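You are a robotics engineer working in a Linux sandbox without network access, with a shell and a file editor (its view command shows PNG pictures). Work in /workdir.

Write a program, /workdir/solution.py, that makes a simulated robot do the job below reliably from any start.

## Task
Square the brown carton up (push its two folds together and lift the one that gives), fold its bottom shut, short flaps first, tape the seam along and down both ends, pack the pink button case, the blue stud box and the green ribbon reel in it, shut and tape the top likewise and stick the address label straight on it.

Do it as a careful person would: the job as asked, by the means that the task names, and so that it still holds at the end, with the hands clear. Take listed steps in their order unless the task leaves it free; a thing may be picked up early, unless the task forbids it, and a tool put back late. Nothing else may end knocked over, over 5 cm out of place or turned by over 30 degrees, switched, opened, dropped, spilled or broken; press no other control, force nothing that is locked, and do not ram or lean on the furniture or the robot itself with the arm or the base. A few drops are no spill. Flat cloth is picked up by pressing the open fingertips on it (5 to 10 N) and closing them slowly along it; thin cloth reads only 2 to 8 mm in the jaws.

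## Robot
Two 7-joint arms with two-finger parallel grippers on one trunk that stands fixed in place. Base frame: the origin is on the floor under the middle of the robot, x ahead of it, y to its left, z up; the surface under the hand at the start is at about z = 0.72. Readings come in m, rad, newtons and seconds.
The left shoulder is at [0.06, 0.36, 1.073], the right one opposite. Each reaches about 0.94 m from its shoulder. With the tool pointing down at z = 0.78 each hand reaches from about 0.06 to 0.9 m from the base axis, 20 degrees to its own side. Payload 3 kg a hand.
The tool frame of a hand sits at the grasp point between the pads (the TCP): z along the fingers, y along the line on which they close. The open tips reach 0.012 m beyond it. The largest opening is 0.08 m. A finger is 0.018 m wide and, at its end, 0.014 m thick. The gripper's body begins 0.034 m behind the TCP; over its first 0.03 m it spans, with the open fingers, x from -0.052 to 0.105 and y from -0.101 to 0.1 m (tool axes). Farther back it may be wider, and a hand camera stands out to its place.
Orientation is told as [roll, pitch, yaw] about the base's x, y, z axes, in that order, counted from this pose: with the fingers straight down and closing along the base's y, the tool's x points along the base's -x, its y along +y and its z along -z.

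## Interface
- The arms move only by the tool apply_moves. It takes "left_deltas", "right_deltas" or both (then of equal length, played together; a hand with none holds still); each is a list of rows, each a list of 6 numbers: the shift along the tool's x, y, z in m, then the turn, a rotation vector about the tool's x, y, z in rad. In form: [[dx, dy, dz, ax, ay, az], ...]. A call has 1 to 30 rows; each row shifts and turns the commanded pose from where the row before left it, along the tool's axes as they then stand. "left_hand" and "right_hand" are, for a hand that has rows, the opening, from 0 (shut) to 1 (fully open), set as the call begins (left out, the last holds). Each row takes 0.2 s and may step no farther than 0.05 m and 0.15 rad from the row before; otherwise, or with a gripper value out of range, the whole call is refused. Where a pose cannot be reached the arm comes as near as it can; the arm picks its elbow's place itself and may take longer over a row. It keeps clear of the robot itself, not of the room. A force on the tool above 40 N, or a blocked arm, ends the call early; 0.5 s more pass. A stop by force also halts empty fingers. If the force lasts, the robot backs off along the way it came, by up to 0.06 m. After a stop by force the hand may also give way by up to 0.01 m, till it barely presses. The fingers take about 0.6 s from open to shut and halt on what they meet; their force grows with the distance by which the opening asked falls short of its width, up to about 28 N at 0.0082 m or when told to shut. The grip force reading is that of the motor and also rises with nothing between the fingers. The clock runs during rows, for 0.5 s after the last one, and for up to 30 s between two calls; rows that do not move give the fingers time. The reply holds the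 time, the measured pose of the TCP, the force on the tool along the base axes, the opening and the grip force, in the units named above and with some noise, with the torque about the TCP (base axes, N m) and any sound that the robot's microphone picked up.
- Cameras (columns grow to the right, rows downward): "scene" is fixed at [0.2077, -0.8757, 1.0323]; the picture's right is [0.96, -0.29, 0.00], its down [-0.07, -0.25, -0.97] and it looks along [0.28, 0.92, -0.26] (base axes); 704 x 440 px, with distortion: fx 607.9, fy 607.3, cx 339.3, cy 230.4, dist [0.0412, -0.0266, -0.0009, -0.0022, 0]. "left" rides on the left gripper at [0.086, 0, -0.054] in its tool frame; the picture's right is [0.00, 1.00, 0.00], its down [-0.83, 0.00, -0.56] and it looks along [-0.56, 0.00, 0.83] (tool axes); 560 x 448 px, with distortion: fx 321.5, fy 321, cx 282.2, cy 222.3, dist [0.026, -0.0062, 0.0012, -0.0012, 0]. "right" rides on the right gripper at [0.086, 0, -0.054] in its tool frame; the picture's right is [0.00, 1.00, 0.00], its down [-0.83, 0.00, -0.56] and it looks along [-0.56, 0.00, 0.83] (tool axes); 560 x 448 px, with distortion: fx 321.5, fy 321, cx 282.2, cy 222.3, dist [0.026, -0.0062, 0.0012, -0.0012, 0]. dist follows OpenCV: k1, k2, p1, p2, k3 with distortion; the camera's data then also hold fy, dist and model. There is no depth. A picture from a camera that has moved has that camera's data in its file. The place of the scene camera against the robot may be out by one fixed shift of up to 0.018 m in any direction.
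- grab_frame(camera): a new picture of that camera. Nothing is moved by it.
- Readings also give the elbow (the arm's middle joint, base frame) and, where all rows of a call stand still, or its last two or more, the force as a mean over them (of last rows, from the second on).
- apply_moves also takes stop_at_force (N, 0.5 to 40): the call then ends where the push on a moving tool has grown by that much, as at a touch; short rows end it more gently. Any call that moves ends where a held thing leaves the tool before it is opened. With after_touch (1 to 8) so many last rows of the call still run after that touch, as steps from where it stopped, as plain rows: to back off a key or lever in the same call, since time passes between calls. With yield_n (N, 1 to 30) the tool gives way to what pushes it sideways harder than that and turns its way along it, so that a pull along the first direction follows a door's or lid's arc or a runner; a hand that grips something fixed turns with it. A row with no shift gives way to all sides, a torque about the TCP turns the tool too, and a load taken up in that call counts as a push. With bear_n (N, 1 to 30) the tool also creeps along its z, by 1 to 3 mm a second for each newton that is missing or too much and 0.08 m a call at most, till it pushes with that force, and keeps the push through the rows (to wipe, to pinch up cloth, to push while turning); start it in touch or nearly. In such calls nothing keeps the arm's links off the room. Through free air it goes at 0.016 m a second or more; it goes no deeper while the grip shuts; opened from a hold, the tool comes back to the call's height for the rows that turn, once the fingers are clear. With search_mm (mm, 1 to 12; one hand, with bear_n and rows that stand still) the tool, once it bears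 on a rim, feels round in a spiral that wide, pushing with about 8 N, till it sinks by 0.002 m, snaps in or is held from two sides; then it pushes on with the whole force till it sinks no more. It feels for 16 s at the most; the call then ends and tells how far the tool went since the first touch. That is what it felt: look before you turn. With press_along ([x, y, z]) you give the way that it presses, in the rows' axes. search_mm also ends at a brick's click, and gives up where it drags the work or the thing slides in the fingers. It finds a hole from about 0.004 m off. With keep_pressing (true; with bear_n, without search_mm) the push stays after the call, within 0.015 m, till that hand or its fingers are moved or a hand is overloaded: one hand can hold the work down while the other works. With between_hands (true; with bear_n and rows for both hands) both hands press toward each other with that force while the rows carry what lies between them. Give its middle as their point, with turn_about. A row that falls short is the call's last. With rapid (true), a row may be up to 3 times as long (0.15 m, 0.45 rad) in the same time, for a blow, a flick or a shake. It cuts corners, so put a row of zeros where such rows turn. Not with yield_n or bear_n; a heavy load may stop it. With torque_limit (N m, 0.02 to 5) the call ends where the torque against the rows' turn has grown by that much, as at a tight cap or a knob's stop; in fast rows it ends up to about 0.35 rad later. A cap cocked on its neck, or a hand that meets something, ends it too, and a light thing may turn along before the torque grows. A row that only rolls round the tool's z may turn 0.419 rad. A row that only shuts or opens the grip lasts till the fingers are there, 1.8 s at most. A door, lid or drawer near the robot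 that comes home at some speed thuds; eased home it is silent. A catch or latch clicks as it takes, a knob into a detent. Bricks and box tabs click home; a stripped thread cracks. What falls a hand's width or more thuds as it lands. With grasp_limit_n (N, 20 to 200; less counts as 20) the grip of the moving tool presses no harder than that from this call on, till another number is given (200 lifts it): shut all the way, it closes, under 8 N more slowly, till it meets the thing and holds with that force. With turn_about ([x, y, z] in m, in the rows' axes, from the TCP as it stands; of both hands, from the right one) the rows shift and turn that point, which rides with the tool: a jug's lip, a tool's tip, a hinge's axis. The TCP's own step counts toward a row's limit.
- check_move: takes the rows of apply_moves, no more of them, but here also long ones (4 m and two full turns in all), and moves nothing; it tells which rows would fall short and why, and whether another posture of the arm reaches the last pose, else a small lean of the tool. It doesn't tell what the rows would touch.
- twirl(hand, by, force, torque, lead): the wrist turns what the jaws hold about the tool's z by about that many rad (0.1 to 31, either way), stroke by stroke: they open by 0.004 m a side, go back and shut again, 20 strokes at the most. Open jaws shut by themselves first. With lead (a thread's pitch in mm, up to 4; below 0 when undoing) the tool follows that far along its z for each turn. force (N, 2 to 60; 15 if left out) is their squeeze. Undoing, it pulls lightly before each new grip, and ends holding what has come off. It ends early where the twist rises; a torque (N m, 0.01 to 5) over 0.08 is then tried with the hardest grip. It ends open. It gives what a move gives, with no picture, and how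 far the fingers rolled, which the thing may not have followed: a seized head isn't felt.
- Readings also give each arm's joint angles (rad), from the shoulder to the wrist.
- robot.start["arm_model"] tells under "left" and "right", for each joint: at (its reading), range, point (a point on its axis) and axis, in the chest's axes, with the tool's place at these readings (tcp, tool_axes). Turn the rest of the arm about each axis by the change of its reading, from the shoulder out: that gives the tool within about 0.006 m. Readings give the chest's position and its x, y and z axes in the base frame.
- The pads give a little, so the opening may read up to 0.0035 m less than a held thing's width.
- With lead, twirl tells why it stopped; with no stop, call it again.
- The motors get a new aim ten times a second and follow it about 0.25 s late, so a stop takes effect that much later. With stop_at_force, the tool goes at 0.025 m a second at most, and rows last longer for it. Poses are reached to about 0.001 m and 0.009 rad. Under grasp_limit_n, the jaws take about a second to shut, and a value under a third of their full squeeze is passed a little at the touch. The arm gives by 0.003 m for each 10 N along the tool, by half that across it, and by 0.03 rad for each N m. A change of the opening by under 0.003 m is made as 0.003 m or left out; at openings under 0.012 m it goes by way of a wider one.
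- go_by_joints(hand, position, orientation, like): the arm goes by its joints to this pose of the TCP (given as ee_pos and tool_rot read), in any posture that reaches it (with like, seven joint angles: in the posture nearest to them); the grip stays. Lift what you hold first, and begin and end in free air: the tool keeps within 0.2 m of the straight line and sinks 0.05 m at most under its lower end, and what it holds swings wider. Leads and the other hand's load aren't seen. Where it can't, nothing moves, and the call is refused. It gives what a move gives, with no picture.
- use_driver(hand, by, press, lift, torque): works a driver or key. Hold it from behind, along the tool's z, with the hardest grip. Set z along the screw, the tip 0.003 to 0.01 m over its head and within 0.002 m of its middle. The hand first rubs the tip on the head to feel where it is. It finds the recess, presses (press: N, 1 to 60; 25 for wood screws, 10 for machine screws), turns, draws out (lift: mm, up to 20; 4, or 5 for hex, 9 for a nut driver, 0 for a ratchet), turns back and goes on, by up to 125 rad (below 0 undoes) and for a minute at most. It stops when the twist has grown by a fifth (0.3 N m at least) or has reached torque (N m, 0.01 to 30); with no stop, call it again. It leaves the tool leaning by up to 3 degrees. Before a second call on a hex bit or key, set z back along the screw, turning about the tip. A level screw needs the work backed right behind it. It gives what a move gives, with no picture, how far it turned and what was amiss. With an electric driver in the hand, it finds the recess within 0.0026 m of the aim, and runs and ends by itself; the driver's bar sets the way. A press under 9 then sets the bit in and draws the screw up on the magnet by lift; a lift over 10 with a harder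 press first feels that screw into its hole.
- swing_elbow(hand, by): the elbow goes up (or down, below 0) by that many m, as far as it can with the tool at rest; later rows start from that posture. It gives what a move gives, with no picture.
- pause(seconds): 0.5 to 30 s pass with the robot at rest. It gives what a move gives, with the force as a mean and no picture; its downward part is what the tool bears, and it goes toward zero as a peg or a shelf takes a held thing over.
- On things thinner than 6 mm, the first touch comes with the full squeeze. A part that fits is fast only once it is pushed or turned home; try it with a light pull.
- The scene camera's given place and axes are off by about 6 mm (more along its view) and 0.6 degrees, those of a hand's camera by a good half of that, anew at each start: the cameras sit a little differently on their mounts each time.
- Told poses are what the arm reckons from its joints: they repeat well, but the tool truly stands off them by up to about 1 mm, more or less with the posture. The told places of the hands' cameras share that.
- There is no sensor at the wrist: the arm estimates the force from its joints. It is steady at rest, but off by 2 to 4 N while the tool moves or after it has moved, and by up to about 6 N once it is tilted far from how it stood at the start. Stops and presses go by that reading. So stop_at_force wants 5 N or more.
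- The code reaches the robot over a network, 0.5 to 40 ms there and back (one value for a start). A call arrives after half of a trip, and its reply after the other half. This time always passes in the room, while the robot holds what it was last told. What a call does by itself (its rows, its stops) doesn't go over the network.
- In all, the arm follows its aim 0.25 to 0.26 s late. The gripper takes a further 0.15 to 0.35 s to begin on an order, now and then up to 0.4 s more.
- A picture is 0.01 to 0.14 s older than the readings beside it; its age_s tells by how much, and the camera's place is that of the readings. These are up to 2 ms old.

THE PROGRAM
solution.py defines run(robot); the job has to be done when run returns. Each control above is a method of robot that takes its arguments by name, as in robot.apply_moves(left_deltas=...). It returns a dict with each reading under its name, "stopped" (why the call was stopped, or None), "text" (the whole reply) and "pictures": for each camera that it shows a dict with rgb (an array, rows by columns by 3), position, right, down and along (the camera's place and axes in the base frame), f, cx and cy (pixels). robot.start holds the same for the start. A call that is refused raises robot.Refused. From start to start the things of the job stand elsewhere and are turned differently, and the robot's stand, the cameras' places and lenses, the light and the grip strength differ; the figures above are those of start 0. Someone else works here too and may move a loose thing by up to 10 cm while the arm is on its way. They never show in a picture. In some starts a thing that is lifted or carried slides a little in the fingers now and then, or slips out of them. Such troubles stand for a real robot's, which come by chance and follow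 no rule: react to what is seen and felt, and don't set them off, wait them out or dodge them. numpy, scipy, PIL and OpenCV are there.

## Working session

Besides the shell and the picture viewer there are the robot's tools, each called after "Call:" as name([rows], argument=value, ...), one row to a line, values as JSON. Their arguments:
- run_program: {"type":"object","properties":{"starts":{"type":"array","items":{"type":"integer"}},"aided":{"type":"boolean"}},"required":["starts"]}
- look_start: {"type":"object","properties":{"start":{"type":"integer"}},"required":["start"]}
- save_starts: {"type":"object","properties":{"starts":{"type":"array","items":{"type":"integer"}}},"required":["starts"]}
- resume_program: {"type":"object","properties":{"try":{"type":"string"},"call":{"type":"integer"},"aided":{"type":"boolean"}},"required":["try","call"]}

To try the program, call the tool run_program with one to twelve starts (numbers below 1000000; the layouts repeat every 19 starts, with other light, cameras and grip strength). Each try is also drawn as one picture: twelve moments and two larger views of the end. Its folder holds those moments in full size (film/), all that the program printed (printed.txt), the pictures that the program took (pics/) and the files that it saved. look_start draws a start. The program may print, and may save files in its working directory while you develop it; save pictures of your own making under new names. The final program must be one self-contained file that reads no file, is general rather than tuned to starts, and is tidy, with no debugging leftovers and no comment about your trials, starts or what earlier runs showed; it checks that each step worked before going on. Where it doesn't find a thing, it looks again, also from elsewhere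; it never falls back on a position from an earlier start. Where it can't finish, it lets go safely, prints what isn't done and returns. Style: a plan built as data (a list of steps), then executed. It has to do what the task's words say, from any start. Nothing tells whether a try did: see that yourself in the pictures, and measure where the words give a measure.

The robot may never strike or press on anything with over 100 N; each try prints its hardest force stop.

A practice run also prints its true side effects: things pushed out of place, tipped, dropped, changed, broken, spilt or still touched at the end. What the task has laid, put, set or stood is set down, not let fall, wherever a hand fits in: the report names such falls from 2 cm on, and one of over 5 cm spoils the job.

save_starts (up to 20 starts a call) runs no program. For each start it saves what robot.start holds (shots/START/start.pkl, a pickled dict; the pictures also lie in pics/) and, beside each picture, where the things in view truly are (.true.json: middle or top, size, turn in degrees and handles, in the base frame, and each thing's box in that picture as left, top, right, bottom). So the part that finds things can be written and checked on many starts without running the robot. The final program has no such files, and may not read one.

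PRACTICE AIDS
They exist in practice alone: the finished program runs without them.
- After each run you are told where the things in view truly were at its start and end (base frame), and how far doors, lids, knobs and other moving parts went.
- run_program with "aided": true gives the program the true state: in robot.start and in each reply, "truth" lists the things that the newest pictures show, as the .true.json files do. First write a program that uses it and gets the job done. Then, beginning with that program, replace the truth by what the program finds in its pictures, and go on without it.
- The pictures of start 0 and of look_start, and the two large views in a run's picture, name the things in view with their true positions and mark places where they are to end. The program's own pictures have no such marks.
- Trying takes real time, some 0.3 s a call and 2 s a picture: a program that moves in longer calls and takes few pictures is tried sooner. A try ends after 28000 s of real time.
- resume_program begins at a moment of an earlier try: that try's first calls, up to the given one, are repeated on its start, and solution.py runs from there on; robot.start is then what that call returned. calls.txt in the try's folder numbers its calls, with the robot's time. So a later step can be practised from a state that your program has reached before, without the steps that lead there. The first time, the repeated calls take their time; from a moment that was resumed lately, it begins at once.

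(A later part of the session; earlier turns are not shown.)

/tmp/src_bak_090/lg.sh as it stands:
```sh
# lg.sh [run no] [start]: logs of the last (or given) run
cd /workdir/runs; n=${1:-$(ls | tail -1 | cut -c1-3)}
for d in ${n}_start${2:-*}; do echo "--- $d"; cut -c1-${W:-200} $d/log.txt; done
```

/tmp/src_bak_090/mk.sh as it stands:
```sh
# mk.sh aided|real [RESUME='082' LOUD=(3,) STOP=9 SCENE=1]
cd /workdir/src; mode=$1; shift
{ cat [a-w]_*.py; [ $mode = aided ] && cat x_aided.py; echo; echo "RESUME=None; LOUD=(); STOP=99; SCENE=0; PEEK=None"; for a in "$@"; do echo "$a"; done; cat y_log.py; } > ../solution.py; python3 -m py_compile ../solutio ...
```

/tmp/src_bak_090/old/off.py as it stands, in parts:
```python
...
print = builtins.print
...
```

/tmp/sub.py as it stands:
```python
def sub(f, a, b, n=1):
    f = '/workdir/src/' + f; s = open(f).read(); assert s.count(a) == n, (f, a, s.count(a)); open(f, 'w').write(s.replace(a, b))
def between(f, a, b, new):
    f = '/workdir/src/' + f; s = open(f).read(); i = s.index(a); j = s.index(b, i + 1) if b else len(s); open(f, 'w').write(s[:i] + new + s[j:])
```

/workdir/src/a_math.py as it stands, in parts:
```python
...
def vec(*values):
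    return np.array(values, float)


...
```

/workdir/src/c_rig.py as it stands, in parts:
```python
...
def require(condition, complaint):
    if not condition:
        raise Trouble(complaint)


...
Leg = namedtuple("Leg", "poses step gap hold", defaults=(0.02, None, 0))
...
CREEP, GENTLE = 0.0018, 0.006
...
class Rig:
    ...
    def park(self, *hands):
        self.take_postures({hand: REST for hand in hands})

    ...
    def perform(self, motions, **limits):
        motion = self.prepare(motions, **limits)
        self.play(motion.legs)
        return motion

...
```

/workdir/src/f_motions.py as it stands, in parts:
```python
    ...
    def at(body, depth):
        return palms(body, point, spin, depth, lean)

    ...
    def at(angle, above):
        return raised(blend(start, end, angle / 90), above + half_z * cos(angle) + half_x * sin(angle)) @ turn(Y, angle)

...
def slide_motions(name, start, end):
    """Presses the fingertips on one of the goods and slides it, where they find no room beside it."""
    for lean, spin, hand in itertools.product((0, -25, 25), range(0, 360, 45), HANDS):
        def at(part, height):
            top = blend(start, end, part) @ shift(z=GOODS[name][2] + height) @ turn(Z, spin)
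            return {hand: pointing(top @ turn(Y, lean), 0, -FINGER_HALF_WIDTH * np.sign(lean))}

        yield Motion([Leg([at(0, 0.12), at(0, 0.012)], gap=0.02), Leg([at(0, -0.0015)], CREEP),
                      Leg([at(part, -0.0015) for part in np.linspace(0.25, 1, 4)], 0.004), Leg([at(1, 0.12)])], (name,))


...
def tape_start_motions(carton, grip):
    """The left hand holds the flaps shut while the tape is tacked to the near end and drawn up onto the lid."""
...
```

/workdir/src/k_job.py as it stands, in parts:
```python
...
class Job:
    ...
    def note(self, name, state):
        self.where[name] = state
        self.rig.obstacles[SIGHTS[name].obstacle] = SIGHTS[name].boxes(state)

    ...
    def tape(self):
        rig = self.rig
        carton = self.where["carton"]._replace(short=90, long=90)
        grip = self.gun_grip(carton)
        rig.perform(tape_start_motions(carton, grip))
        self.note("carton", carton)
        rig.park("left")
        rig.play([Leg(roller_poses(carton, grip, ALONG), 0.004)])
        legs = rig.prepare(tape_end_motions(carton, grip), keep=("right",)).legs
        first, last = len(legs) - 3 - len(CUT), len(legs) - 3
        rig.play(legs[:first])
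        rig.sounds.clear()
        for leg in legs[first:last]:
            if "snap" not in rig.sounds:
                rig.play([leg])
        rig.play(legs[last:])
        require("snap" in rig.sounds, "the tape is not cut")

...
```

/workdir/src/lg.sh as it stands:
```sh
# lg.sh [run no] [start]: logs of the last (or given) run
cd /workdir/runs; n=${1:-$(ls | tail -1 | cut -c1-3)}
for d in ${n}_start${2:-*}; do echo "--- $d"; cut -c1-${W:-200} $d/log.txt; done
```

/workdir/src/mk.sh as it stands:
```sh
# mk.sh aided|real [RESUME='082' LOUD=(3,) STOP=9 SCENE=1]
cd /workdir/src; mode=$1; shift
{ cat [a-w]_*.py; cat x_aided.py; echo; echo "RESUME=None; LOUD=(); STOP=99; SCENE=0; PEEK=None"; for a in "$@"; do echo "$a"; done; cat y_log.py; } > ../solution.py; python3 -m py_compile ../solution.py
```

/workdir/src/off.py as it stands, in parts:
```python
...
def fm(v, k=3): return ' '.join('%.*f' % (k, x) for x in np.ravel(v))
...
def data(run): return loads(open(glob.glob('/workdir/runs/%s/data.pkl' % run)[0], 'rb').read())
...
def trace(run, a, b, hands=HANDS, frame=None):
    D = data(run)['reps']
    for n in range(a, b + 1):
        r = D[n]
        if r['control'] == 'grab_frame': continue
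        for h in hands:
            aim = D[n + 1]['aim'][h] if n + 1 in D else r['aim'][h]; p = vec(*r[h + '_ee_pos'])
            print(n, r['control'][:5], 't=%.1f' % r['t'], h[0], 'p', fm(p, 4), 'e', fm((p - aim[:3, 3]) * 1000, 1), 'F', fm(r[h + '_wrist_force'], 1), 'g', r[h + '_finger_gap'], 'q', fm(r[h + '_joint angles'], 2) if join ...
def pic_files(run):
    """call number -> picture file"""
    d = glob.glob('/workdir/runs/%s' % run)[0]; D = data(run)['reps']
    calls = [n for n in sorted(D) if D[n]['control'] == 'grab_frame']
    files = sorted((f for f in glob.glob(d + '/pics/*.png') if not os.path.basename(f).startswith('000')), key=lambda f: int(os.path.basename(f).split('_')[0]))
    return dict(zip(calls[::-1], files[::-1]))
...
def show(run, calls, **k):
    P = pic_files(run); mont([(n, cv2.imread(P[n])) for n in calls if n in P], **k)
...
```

Call:
resume_program(try="092_start26", call=36, aided=true)

```text
start 26: the program ran to its end; ended at 169 s after 69 calls; force stops 1, the hardest at 40 N; side effects: none; picture: runs/093_start26/film.png
truly, at the start (base frame, m): brown carton middle [0.516, -0.107, 0.722], turned -86.0 degrees; pink button case middle [0.417, 0.127, 0.735], turned 147.0 degrees; brown carton inside top [0.474, -0.109, 0.793], turned -86.0 degrees; blue stud box middle [0.518, 0.065, 0.736], turned 108.0 degrees; green ribbon reel middle [0.697, -0.033, 0.734], turned -74.0 degrees; address label middle [0.669, 0.108, 0.795], turned -86.0 degrees; label feeder middle [0.695, 0.11, 0.757], turned -86.0 degrees; brown carton back bottom flap middle [0.441, -0.252, 0.731], turned to 0.0 degrees (shut 90.0, open 0.0); brown carton back wall middle [0.525, -0.246, 0.731], turned to 178.0 degrees (shut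 90.0, open 0.0); brown carton back top flap middle [0.609, -0.241, 0.731], turned to 0.0 degrees (shut 90.0, open 0.0); red tape gun middle [0.549, -0.463, 0.749], turned 8.0 degrees; brown carton front bottom flap middle [0.433, -0.112, 0.722], turned to 0.0 degrees (shut 90.0, open 0.0); brown carton left bottom flap middle [0.435, -0.077, 0.728], turned to 0.0 degrees (shut 90.0, open 0.0); brown carton left wall middle [0.514, -0.072, 0.728], turned to 2.0 degrees (shut 90.0, open 0.0); brown carton front top flap middle [0.6, -0.102, 0.722], turned to 0.0 degrees (shut 90.0, open 0.0); brown carton left top flap middle [0.594, -0.067, 0.728], turned to 0.0 degrees (shut 90.0, open 0.0)
truly, at the end (base frame, m): brown carton middle [0.511, -0.127, 0.722], turned -83.0 degrees; brown carton inside top [0.469, -0.132, 0.793], turned -83.0 degrees; blue stud box middle [0.518, 0.078, 0.736], turned 136.0 degrees; green ribbon reel middle [0.649, -0.034, 0.734], turned -74.0 degrees; address label middle [0.669, 0.108, 0.795], turned -86.0 degrees; brown carton left top flap middle [0.586, -0.083, 0.728], turned to 0.0 degrees (shut 90.0, open 0.0); brown carton front top flap middle [0.594, -0.118, 0.722], turned to 0.0 degrees (shut 90.0, open 0.0); label feeder middle [0.695, 0.11, 0.757], turned -86.0 degrees; brown carton left wall middle [0.507, -0.092, 0.728], turned to 2.0 degrees (shut 90.0, open 0.0); leaflet middle [0.844, -0.202, 0.853], turned -90.0 degrees; brown carton back top flap middle [0.61, -0.257, 0.731], turned to 0.0 degrees (shut 90.0, open 0.0); brown carton left bottom flap middle [0.427, -0.102, 0.728], turned to 0.0 degrees (shut 90.0, open 0.0); brown carton front bottom flap middle [0.427, -0.137, 0.722], turned to 0.0 degrees (shut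 90.0, open 0.0); brown carton back wall middle [0.527, -0.266, 0.731], turned to 178.0 degrees (shut 90.0, open 0.0); brown carton back bottom flap middle [0.443, -0.276, 0.731], turned to 0.0 degrees (shut 90.0, open 0.0); red tape gun middle [0.549, -0.463, 0.749], turned 8.0 degrees
truly, parts that move: brown carton back bottom flap turns from 90 (shut) to 0 (open) degrees: 0 at the start, 0 to 0 on the way, 0 at the end; brown carton back wall turns from 90 (shut) to 0 (open) degrees: 178 at the start, 178 to 178 on the way, 178 at the end; brown carton back top flap turns from 90 (shut) to 0 (open) degrees: 0 at the start, 0 to 0 on the way, 0 at the end; brown carton front bottom flap turns from 90 (shut) to 0 (open) degrees: 0 at the start, 0 to 0 on the way, 0 at the end; brown carton left bottom flap turns from 90 (shut) to 0 (open) degrees: 0 at the start, 0 to 0 on the way, 0 at the end; brown carton left wall turns from 90 (shut) to 0 (open) degrees: 2 at the start, 2 to 2 on the way, 2 at the end; brown carton front top flap turns from 90 (shut) to 0 (open) degrees: 0 at the start, 0 to 0 on the way, 0 at the end; brown carton left top flap turns from 90 (shut) to 0 (open) degrees: 0 at the start, 0 to 0 on the way, 0 at the end
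Traceback (most recent call last):
  File "solution.py", line 2303, in run
    if 'experiment' in globals(): experiment(job)
                                  ~~~~~~~~~~^^^^^
  File "solution.py", line 2172, in experiment
    m = rig.prepare(slides(name, a, b, depth, lean, gap)); rig.play(m.legs[:3]); h = next(iter(m.legs[0].poses[0])); F = rig.force(h); rig.play(m.legs[3:])
  File "solution.py", line 2228, in prepare
    try: return _prepare(self, *a, **k)
                ~~~~~~~~^^^^^^^^^^^^^^^
  File "solution.py", line 593, in prepare
    raise Trouble("there is no room for the hands")
<run_path>.Trouble: there is no room for the hands
```

```bash
cd /workdir; W=160 bash src/lg.sh | grep -v "^   ("
```

```text
--- 093_start26
resumed 36 1
SLIDE blue 0.0015 25 0.02 0 F 0.2 2.9 2.8 spin -135 moved 1 -37 want 0 -50 rot -0
SLIDE blue 0.004 25 0.02 0 F -0.2 -7.7 11.0 spin -135 moved -2 49 want 0 50 rot 0
   STOP 59 stopped in row 11 (left hand): the force on the tool passed its limit at 40 N (the readings are from after the stop); the commanded pose is now the m
SLIDE blue 0.004 0 0.02 0 F 0.6 5.4 12.3 spin 45 moved 1 -48 want 0 -50 rot 0
SLIDE blue 0.0015 0 0.02 0 F -0.3 -4.6 4.8 spin 45 moved 1 47 want 0 50 rot 0
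SLIDE blue 0.004 0 0.03 30 F -2.4 6.7 12.1 spin 120 moved 0 -47 want 0 -50 rot 28
SLIDE blue 0.006 25 0.02 0 F -0.9 -5.1 16.8 spin -180 moved -1 49 want 0 50 rot 0
SLIDE gree 0.0015 25 0.02 0 F 4.7 -0.8 4.7 spin 45 moved -48 -0 want -50 0 rot -74
   room 92 7
SLIDE gree 0.004 25 0.02 0 F -1.9 -1.6 7.0 spin 135 moved 49 0 want 50 0 rot 0
   room 100 0
SLIDE gree 0.004 0 0.02 0 F 4.7 -0.5 7.6 spin -45 moved -48 0 want -50 0 rot 0
   room 105 -0
Traceback (most recent call last):
  File "solution.py", line 2303, in run
    if 'experiment' in globals(): experiment(job)
                                  ~~~~~~~~~~^^^^^
  File "solution.py", line 2172, in experiment
    m = rig.prepare(slides(name, a, b, depth, lean, gap)); rig.play(m.legs[:3]); h = next(iter(m.legs[0].poses[0])); F = rig.force(h); rig.play(m.legs[3:])
  File "solution.py", line 2228, in prepare
    try: return _prepare(self, *a, **k)
                ~~~~~~~~^^^^^^^^^^^^^^^
  File "solution.py", line 593, in prepare
    raise Trouble("there is no room for the hands")
<run_path>.Trouble: there is no room for the hands

== end @105 t=169 (151s) cpu 2 {'go_by_joints': 41, 'apply_moves': 99, 'grab_frame': 10}
```

```bash
cd /workdir; cat > /tmp/e1.py <<'E'
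exec(open('/tmp/sub.py').read())
sub('f_motions.py',"Leg([at(0, -0.0015)], CREEP)","Leg([at(0, -0.004)], CREEP)")
sub('f_motions.py',"Leg([at(part, -0.0015) for part","Leg([at(part, -0.004) for part")
E
python3 /tmp/e1.py; cat > /tmp/g.py <<'E'
exec(open('/workdir/src/off.py').read())
trace('092_start25',583,600,('left',))
D=data('092_start25')
for n,T in D['truths'].items():
    if n>560 and 'brown carton' in T: print(n,T['brown carton']['centre'],T['brown carton']['yaw'], T.get('address label',{}).get('centre'))
show('092_start25',[n for n in pic_files('092_start25') if n>575],cols=4,scale=0.7)
E
python3 /tmp/g.py
```

```text
583 go_by t=1180.2 l p 0.4797 0.1749 0.8746 e -0.3 -0.5 0.8 F -0.1 -0.3 0.1 g 0.0798 q 
584 apply t=1182.3 l p 0.4934 0.1715 0.8299 e -0.4 -0.8 0.2 F 0.1 -1.4 0.2 g 0.0357 q 
586 apply t=1184.2 l p 0.5141 0.1676 0.8086 e -0.3 -0.0 0.1 F -0.7 -0.1 -0.9 g 0.0357 q 
587 apply t=1185.3 l p 0.5161 0.1669 0.8146 e 1.7 -0.7 6.1 F 4.1 -0.3 16.5 g 0.0027 q 
588 pause t=1186.8 l p 0.5164 0.1668 0.8151 e 2.0 -0.8 6.6 F 3.8 0.0 18.7 g 0.0023 q 
589 apply t=1192.8 l p 0.5350 0.1631 0.9280 e 1.0 -0.1 -0.5 F 0.8 0.4 -2.1 g 0.0003 q 
591 go_by t=1194.9 l p 0.5080 0.0424 0.9531 e -0.0 -0.4 0.1 F 0.9 -1.0 -0.6 g 0.0003 q 
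592 go_by t=1196.7 l p 0.4556 -0.0644 0.9744 e 0.2 -0.9 0.3 F 0.5 -1.2 -1.3 g 0.0003 q 
593 go_by t=1198.5 l p 0.3824 -0.1545 0.9895 e 0.0 -0.9 0.3 F 0.3 -0.9 -0.1 g 0.0003 q 
594 apply t=1200.7 l p 0.3821 -0.1539 0.9195 e -0.3 -0.3 0.3 F -0.1 -0.1 0.3 g 0.0003 q 
595 apply t=1205.4 l p 0.3948 -0.1151 0.8436 e 0.1 -0.3 2.4 F -0.5 1.0 5.9 g 0.0003 q 
596 apply t=1206.6 l p 0.3952 -0.1150 0.8467 e 0.7 0.6 0.5 F -0.7 0.7 0.7 g 0.0123 q 
597 pause t=1208.2 l p 0.3952 -0.1150 0.8468 e 0.7 0.6 0.6 F -0.6 0.7 0.7 g 0.0123 q 
598 apply t=1210.7 l p 0.4071 -0.0774 0.8474 e 0.5 0.0 1.2 F -0.2 0.4 -0.2 g 0.0123 q 
599 apply t=1212.2 l p 0.4099 -0.0683 0.9268 e 0.3 -0.4 0.6 F -0.8 0.4 1.1 g 0.0123 q 
600 go_by t=1214.5 l p 0.3983 -0.0795 0.9520 e 0.2 -0.5 0.4 F 0.6 -0.2 -0.4 g 0.0123 q 
561 [0.474, -0.19, 0.77] -107.0 [0.563, 0.157, 0.795]
566 [0.474, -0.19, 0.77] -107.0 [0.563, 0.157, 0.795]
567 [0.474, -0.19, 0.77] -107.0 [0.563, 0.157, 0.795]
572 [0.474, -0.19, 0.77] -107.0 [0.563, 0.157, 0.795]
573 [0.474, -0.19, 0.77] -107.0 [0.563, 0.157, 0.795]
580 [0.474, -0.19, 0.77] -107.0 [0.563, 0.157, 0.795]
585 [0.474, -0.19, 0.77] -107.0 [0.563, 0.157, 0.795]
590 [0.474, -0.19, 0.77] -107.0 [0.566, 0.156, 0.886]
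605 [0.475, -0.174, 0.77] -110.0 [0.386, -0.136, 0.82]
606 [0.475, -0.174, 0.77] -110.0 [0.386, -0.136, 0.82]
617 [0.475, -0.174, 0.77] -110.0 [0.386, -0.136, 0.82]
618 [0.475, -0.174, 0.77] -110.0 [0.386, -0.136, 0.82]
```

View /tmp/m.png

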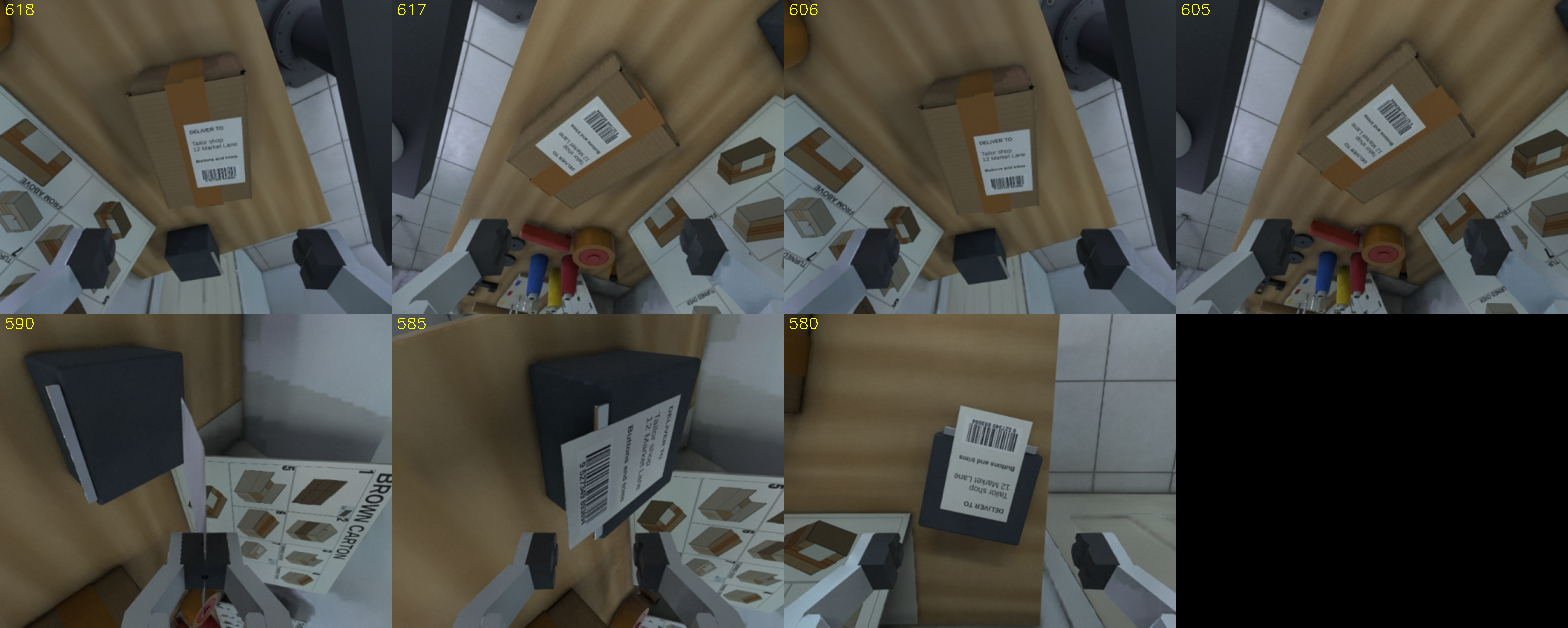

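```bash
cd /workdir; cat > /tmp/g.py <<'E'
exec(open('/workdir/src/off.py').read())
D=data('092_start23')['reps']
for n in list(range(192,197))+list(range(268,277)):
    r=D[n]; print(n,r['control'][:5],'t%.1f'%r['t'],fm(r['right_ee_pos'],4),fm(r['right_wrist_force'],1),r['right_finger_gap'],r['right_gripper_force'],r.get('heard'),r.get('stopped'))
for s in (20,22,23,25,26):
    D=data('092_start%d'%s)['reps']; print(s,max(r['right_gripper_force'] for r in D.values()))
E
python3 /tmp/g.py
```

```text
192 apply t378.7 0.4700 -0.4495 0.7681 -1.7 0.3 1.2 0.05 0.2 None None
193 apply t380.8 0.4695 -0.4497 0.7495 -1.9 -0.6 0.0 0.05 0.0 None None
194 apply t382.4 0.4691 -0.4500 0.7495 -1.8 0.2 0.4 0.0218 21.9 None None
195 pause t383.9 0.4692 -0.4501 0.7495 -2.9 0.3 2.0 0.0218 21.5 None None
196 apply t386.6 0.4688 -0.4503 0.9489 -0.8 0.3 -6.6 0.0218 21.9 None None
268 apply t530.8 0.4704 -0.4500 0.8285 -2.0 -0.6 0.6 0.05 0.0 None None
269 grab_ t530.8 0.4704 -0.4500 0.8285 -2.0 -0.6 0.6 0.05 0.0 None None
270 apply t532.3 0.4698 -0.4497 0.7683 -1.8 -0.1 0.3 0.05 0.1 None None
271 apply t534.2 0.4696 -0.4493 0.7493 -1.4 -1.4 3.6 0.05 0.1 None None
272 apply t536.0 0.4695 -0.4495 0.7495 -1.3 -0.9 4.5 0.0218 21.9 None None
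273 pause t537.5 0.4698 -0.4496 0.7496 -1.5 0.0 2.9 0.0218 22.1 None None
274 apply t539.3 0.4696 -0.4502 0.8831 -1.1 -0.4 -0.3 0.0 17.7 None stopped in row 7 (right hand): the held thing left the tool; the commanded pose is now the measured one
275 go_by t541.3 0.4686 -0.4502 0.8830 -0.8 -0.3 -1.0 0.0 17.2 None None
276 go_by t542.8 0.4840 -0.3176 0.9791 0.1 -0.6 -0.8 0.0 17.7 None None
20 41.7
22 41.8
23 22.8
25 34.8
26 22.7
```

View /workdir/runs/092_start23/film.png

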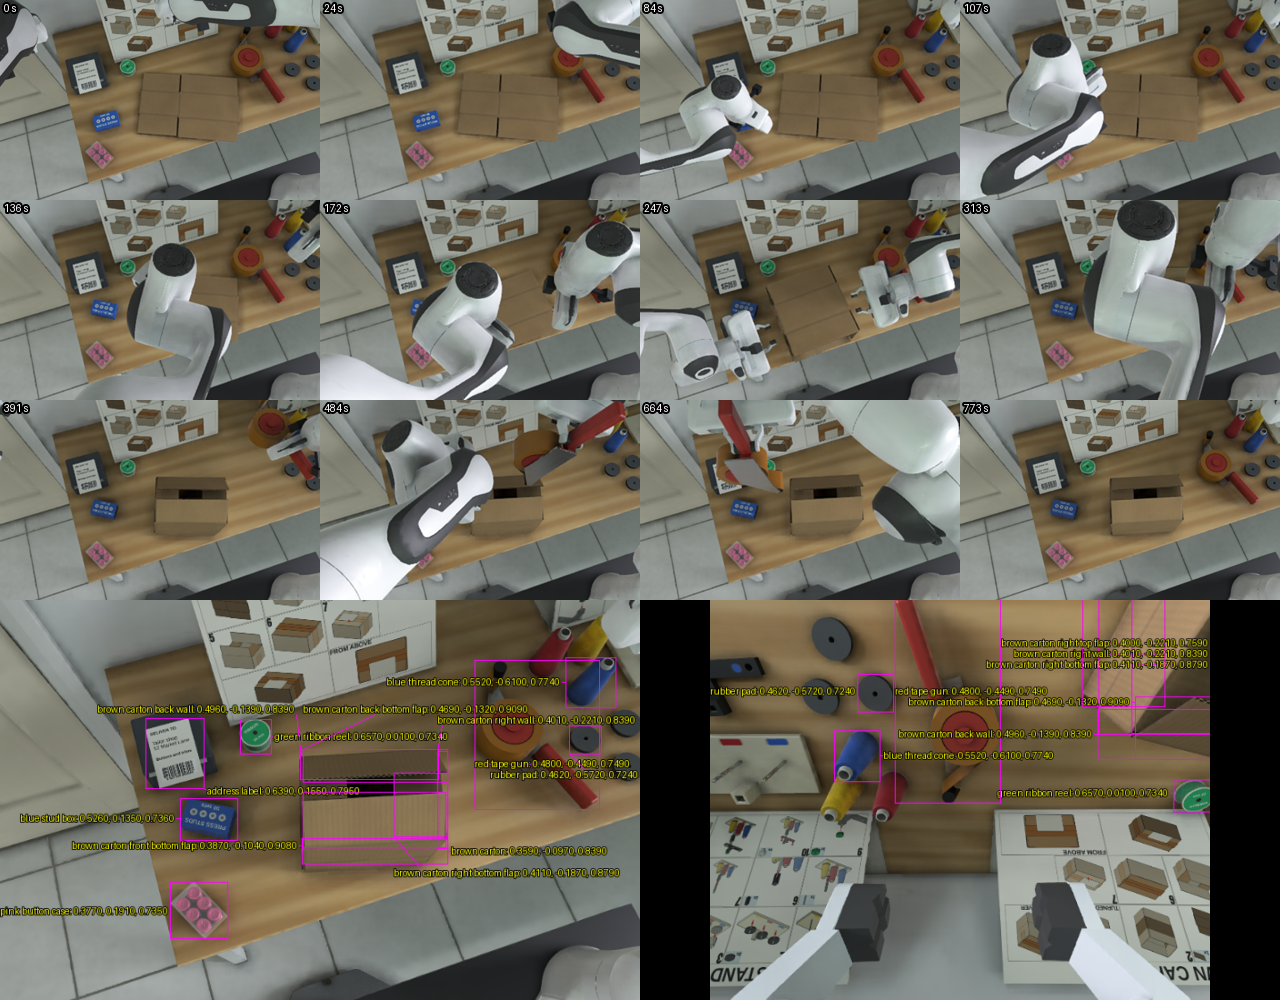

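```bash
cd /workdir; cat > /tmp/g.py <<'E'
exec(open('/workdir/src/off.py').read())
for run,a,b in (('092_start20',187,224),('092_start25',204,240)):
  D=data(run)['reps']; print(run)
  for n in range(a,b):
    r=D[n]
    if r['control']=='apply_moves' and np.abs(vec(*r['right_ee_pos'])-D[n-1]['right_ee_pos']).max()>0.003: print(n,'t%.1f'%r['t'],fm(r['right_ee_pos'],3),'e',fm((vec(*r['right_ee_pos'])-D[n+1]['aim']['right'][:3,3])*1000,1),'F',fm(r['right_wrist_force'],1),r.get('heard'))
show('092_start20',[237,238],cols=2,scale=1)
E
python3 /tmp/g.py
```

```text
092_start20
197 t387.9 0.510 0.021 1.024 e -0.9 -0.2 0.4 F 0.2 5.3 2.4 None
198 t389.4 0.505 0.007 1.024 e -0.2 1.7 0.4 F 0.2 9.4 0.8 None
200 t396.9 0.485 -0.056 1.082 e 0.0 0.4 1.5 F 1.2 8.3 5.3 None
201 t397.6 0.483 -0.059 1.082 e -0.6 0.7 1.2 F 0.5 7.4 5.3 None
207 t413.9 0.445 -0.171 1.069 e -0.8 0.4 2.3 F 1.2 8.1 10.0 None
208 t420.4 0.408 -0.279 1.047 e -0.8 0.3 1.4 F -0.1 5.9 11.3 None
209 t424.9 0.384 -0.352 1.035 e -0.2 0.9 0.6 F 0.3 7.7 8.1 None
215 t438.1 0.371 -0.386 0.978 e -1.5 -0.5 -0.2 F -0.6 7.1 1.5 None
216 t440.4 0.380 -0.360 1.000 e -1.6 -0.0 -0.1 F 0.3 3.3 1.0 None
217 t441.7 0.384 -0.350 1.007 e -1.2 -0.4 -0.0 F -0.7 2.5 0.8 None
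218 t443.1 0.387 -0.340 1.013 e -1.5 -1.4 0.3 F -2.0 0.0 2.3 None
219 t444.4 0.391 -0.329 1.018 e -1.8 -0.9 0.7 F -2.2 2.6 0.9 None
220 t446.9 0.387 -0.340 1.078 e -1.5 0.5 0.3 F 0.1 6.1 0.2 None
222 t450.9 0.422 -0.239 1.162 e 0.0 0.0 0.0 F -0.5 6.5 0.6 None
223 t453.6 0.421 -0.238 1.262 e -0.7 0.8 -0.3 F 0.0 6.3 1.6 None
092_start25
216 t451.0 0.449 0.018 1.022 e -1.0 0.5 0.5 F -0.1 -0.8 -6.5 None
217 t452.6 0.445 0.003 1.022 e 0.2 1.3 0.5 F 1.0 4.1 -6.9 rip
219 t460.1 0.428 -0.060 1.082 e 0.0 0.5 2.6 F -0.8 1.0 2.0 rip, rip, rip, rip
220 t460.9 0.427 -0.064 1.082 e -0.5 0.1 2.3 F -0.1 -1.0 1.2 rip, rip, rip, rip
226 t478.8 0.397 -0.177 1.068 e -0.3 -0.2 2.4 F 0.6 0.0 5.2 rip, rip
227 t485.3 0.366 -0.287 1.046 e -0.8 0.0 1.7 F -0.3 -0.1 1.8 rip, rip, rip, rip
228 t489.9 0.346 -0.362 1.035 e -0.5 0.5 1.3 F 0.0 -0.2 -0.7 rip, rip, rip, rip
234 t503.2 0.336 -0.396 0.977 e -1.6 -0.5 -0.0 F -1.0 -5.2 -5.4 rip, rip
235 t505.6 0.343 -0.370 0.998 e -1.6 -0.8 -0.6 F -1.0 -5.5 -6.1 rip, rip
236 t506.9 0.346 -0.360 1.006 e -1.6 -1.0 0.1 F -1.8 -6.5 -4.4 snap
237 t509.0 0.349 -0.350 1.076 e -1.2 -0.3 -0.0 F -0.3 -1.7 -6.3 snap
239 t512.9 0.378 -0.247 1.160 e -0.5 -0.6 -0.5 F -0.4 -1.6 -5.6 snap
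```

View /tmp/m.png

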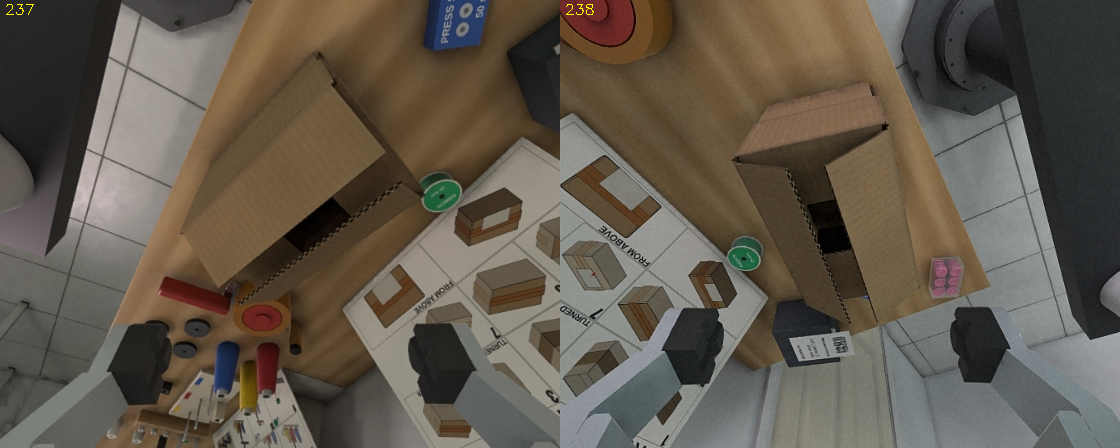

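```bash
cd /workdir; cat > /tmp/e1.py <<'E'
exec(open('/tmp/sub.py').read())
sub('k_job.py','''        rig.perform(tape_start_motions(carton, grip))
        self.note("carton", carton)
        rig.park("left")
''','''        rig.sounds.clear()
        rig.perform(tape_start_motions(carton, grip))
        require("rip" in rig.sounds, "the tape doesn't stick")
        self.note("carton", carton)
        rig.park("left")
''')
sub('k_job.py','''        rig.sounds.clear()
        for leg in legs[first:last]:''','''        for leg in legs[first:last]:''')
E
python3 /tmp/e1.py; bash src/mk.sh real; (PLAN=1 OMP_NUM_THREADS=1 python3 /tmp/t.py 0 > /tmp/o0 & PLAN=1 OMP_NUM_THREADS=1 python3 /tmp/t.py 1 > /tmp/o1; wait); cat /tmp/o0 /tmp/o1 | sort -n | cut -c1-250
```

```text
0 8s 56s | -0.37 0.11 3 | -0.34 0.00 -16 | -0.30 0.00 0 16 20 16 gap 18 25 38; 28; 25; 4
1 7s 15s | -0.37 0.11 3 | -0.37 0.02 -19 | -0.33 0.02 0 20 23 19 blue -0.31 0.27->-0.29 0.28 slide 22; gree -0.18 0.06->-0.14 0.09 left 27; gap 12 18 61; 26; 25; 16
2 36s 48s | -0.38 0.14 3 | -0.31 0.06 -26 | -0.27 0.06 0 15 16 15 blue -0.27 0.29->-0.27 0.32 slide 10; gree -0.15 0.14->0.01 0.36 left 9; gap 12 18 228; 28; 12; 11
3 7s 14s | -0.39 0.11 3 | -0.34 0.03 -16 | -0.30 0.03 0 18 18 16 gree -0.14 0.15->-0.19 0.22 left 19; gap 11 21 32; 16; 23; 20
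4 7s 10s | -0.37 0.11 3 | -0.37 0.03 -19 | -0.33 0.03 0 20 21 22 blue -0.31 0.30->-0.36 0.30 slide 21; gap 12 19 30; 14; 25; 13
5 7s 20s | -0.40 0.11 6 | -0.34 0.04 -16 | -0.30 0.04 0 19 20 18 blue -0.26 0.29->-0.25 0.29 slide 35; gree -0.19 0.14->-0.17 -0.08 right 26; gap 10 30 25; 15; 12; 10
6 6s 15s | -0.31 0.08 4 | -0.34 0.00 -16 | -0.30 0.00 0 20 20 16 blue -0.33 0.27->-0.27 0.33 slide 20; gree -0.14 0.17->-0.32 0.26 left 7; gap 41 19 21; 13; 12; 19
7 9s 16s | -0.37 0.11 3 | -0.37 0.03 -22 | -0.33 0.03 0 16 19 17 blue -0.33 0.27->-0.29 0.33 slide 39; gree -0.15 0.17->-0.14 0.08 slide 14; gap 12 19 36; 54; 32; 13
8 10s 20s | -0.37 0.09 3 | -0.34 -0.02 -16 | -0.30 -0.02 0 19 23 20 pink -0.44 0.26->-0.46 0.28 left 18; blue -0.31 0.25->-0.34 0.28 left 20; gree -0.16 0.01->-0.16 0.10 left 29; gap 19 24 22; 16; 25; 13
9 9s 12s | -0.36 0.15 3 | -0.36 0.07 -22 | -0.32 0.07 0 16 26 25 pink -0.39 0.29->-0.43 0.35 left 21; gap 18 11 14; 32; 10; 55
10 7s 13s | -0.37 0.12 1 | -0.37 0.02 -19 | -0.33 0.02 0 19 19 16 blue -0.27 0.32->-0.27 0.33 slide 20; gree -0.19 0.12->-0.15 0.12 right 26; gap 12 21 46; 48; 42; 21
11 9s 22s | -0.37 0.12 3 | -0.37 0.04 -22 | -0.33 0.04 0 16 23 29 pink -0.36 0.23->-0.16 -0.16 right 7; blue -0.37 0.30->-0.45 0.30 left 19; gap 19 22 32; 17; 57; 11
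12 27s 31s | -0.37 0.12 3 | -0.36 0.01 -32 | -0.32 0.01 0 17 20 22 pink -0.42 0.30->-0.44 0.29 left 23; gap 19 15 30; 55; 25; 12
13 23s 32s | -0.37 0.12 3 | -0.36 0.03 -32 | -0.32 0.03 0 17 19 21 pink -0.43 0.25->-0.44 0.36 left 41; blue -0.33 0.29->-0.31 0.31 slide 34; gree -0.16 0.14->-0.16 0.17 left 26; gap 23 19 40; 37; 27; 16
14 7s 19s | -0.37 0.11 3 | -0.34 0.03 -16 | -0.30 0.03 0 15 21 15 blue -0.27 0.27->-0.29 0.34 slide 13; gree -0.15 0.07->-0.15 -0.08 right 24; gap 12 20 21; 31; 21; 11
15 19s 31s | -0.39 0.14 3 | -0.34 0.03 -21 | -0.30 0.03 0 16 21 16 pink -0.42 0.29->-0.27 -0.33 right 15; gree -0.17 0.10->-0.17 0.15 left 26; gap 23 13 20; 12; 25; 11
16 8s 10s | -0.37 0.09 3 | -0.34 0.01 -16 | -0.30 0.01 0 21 21 23 gap 13 12 49; 25; 25; 10
17 36s 48s | -0.37 0.15 3 | -0.37 0.06 -11 | -0.33 0.06 0 16 18 16 pink -0.44 0.32->-0.45 0.35 left 18; blue -0.32 0.27->-0.34 0.34 left 22; gree -0.17 0.08->-0.16 -0.01 left 35; gap 18 18 40; 19; 25; 10
18 8s 19s | -0.37 0.09 3 | -0.35 0.00 -16 | -0.31 0.00 0 22 19 19 pink -0.38 0.24->-0.40 0.27 left 20; blue -0.30 0.30->-0.31 0.28 slide 15; gree -0.20 0.14->-0.17 0.17 left 21; gap 19 18 52; 29; 25; 14
```

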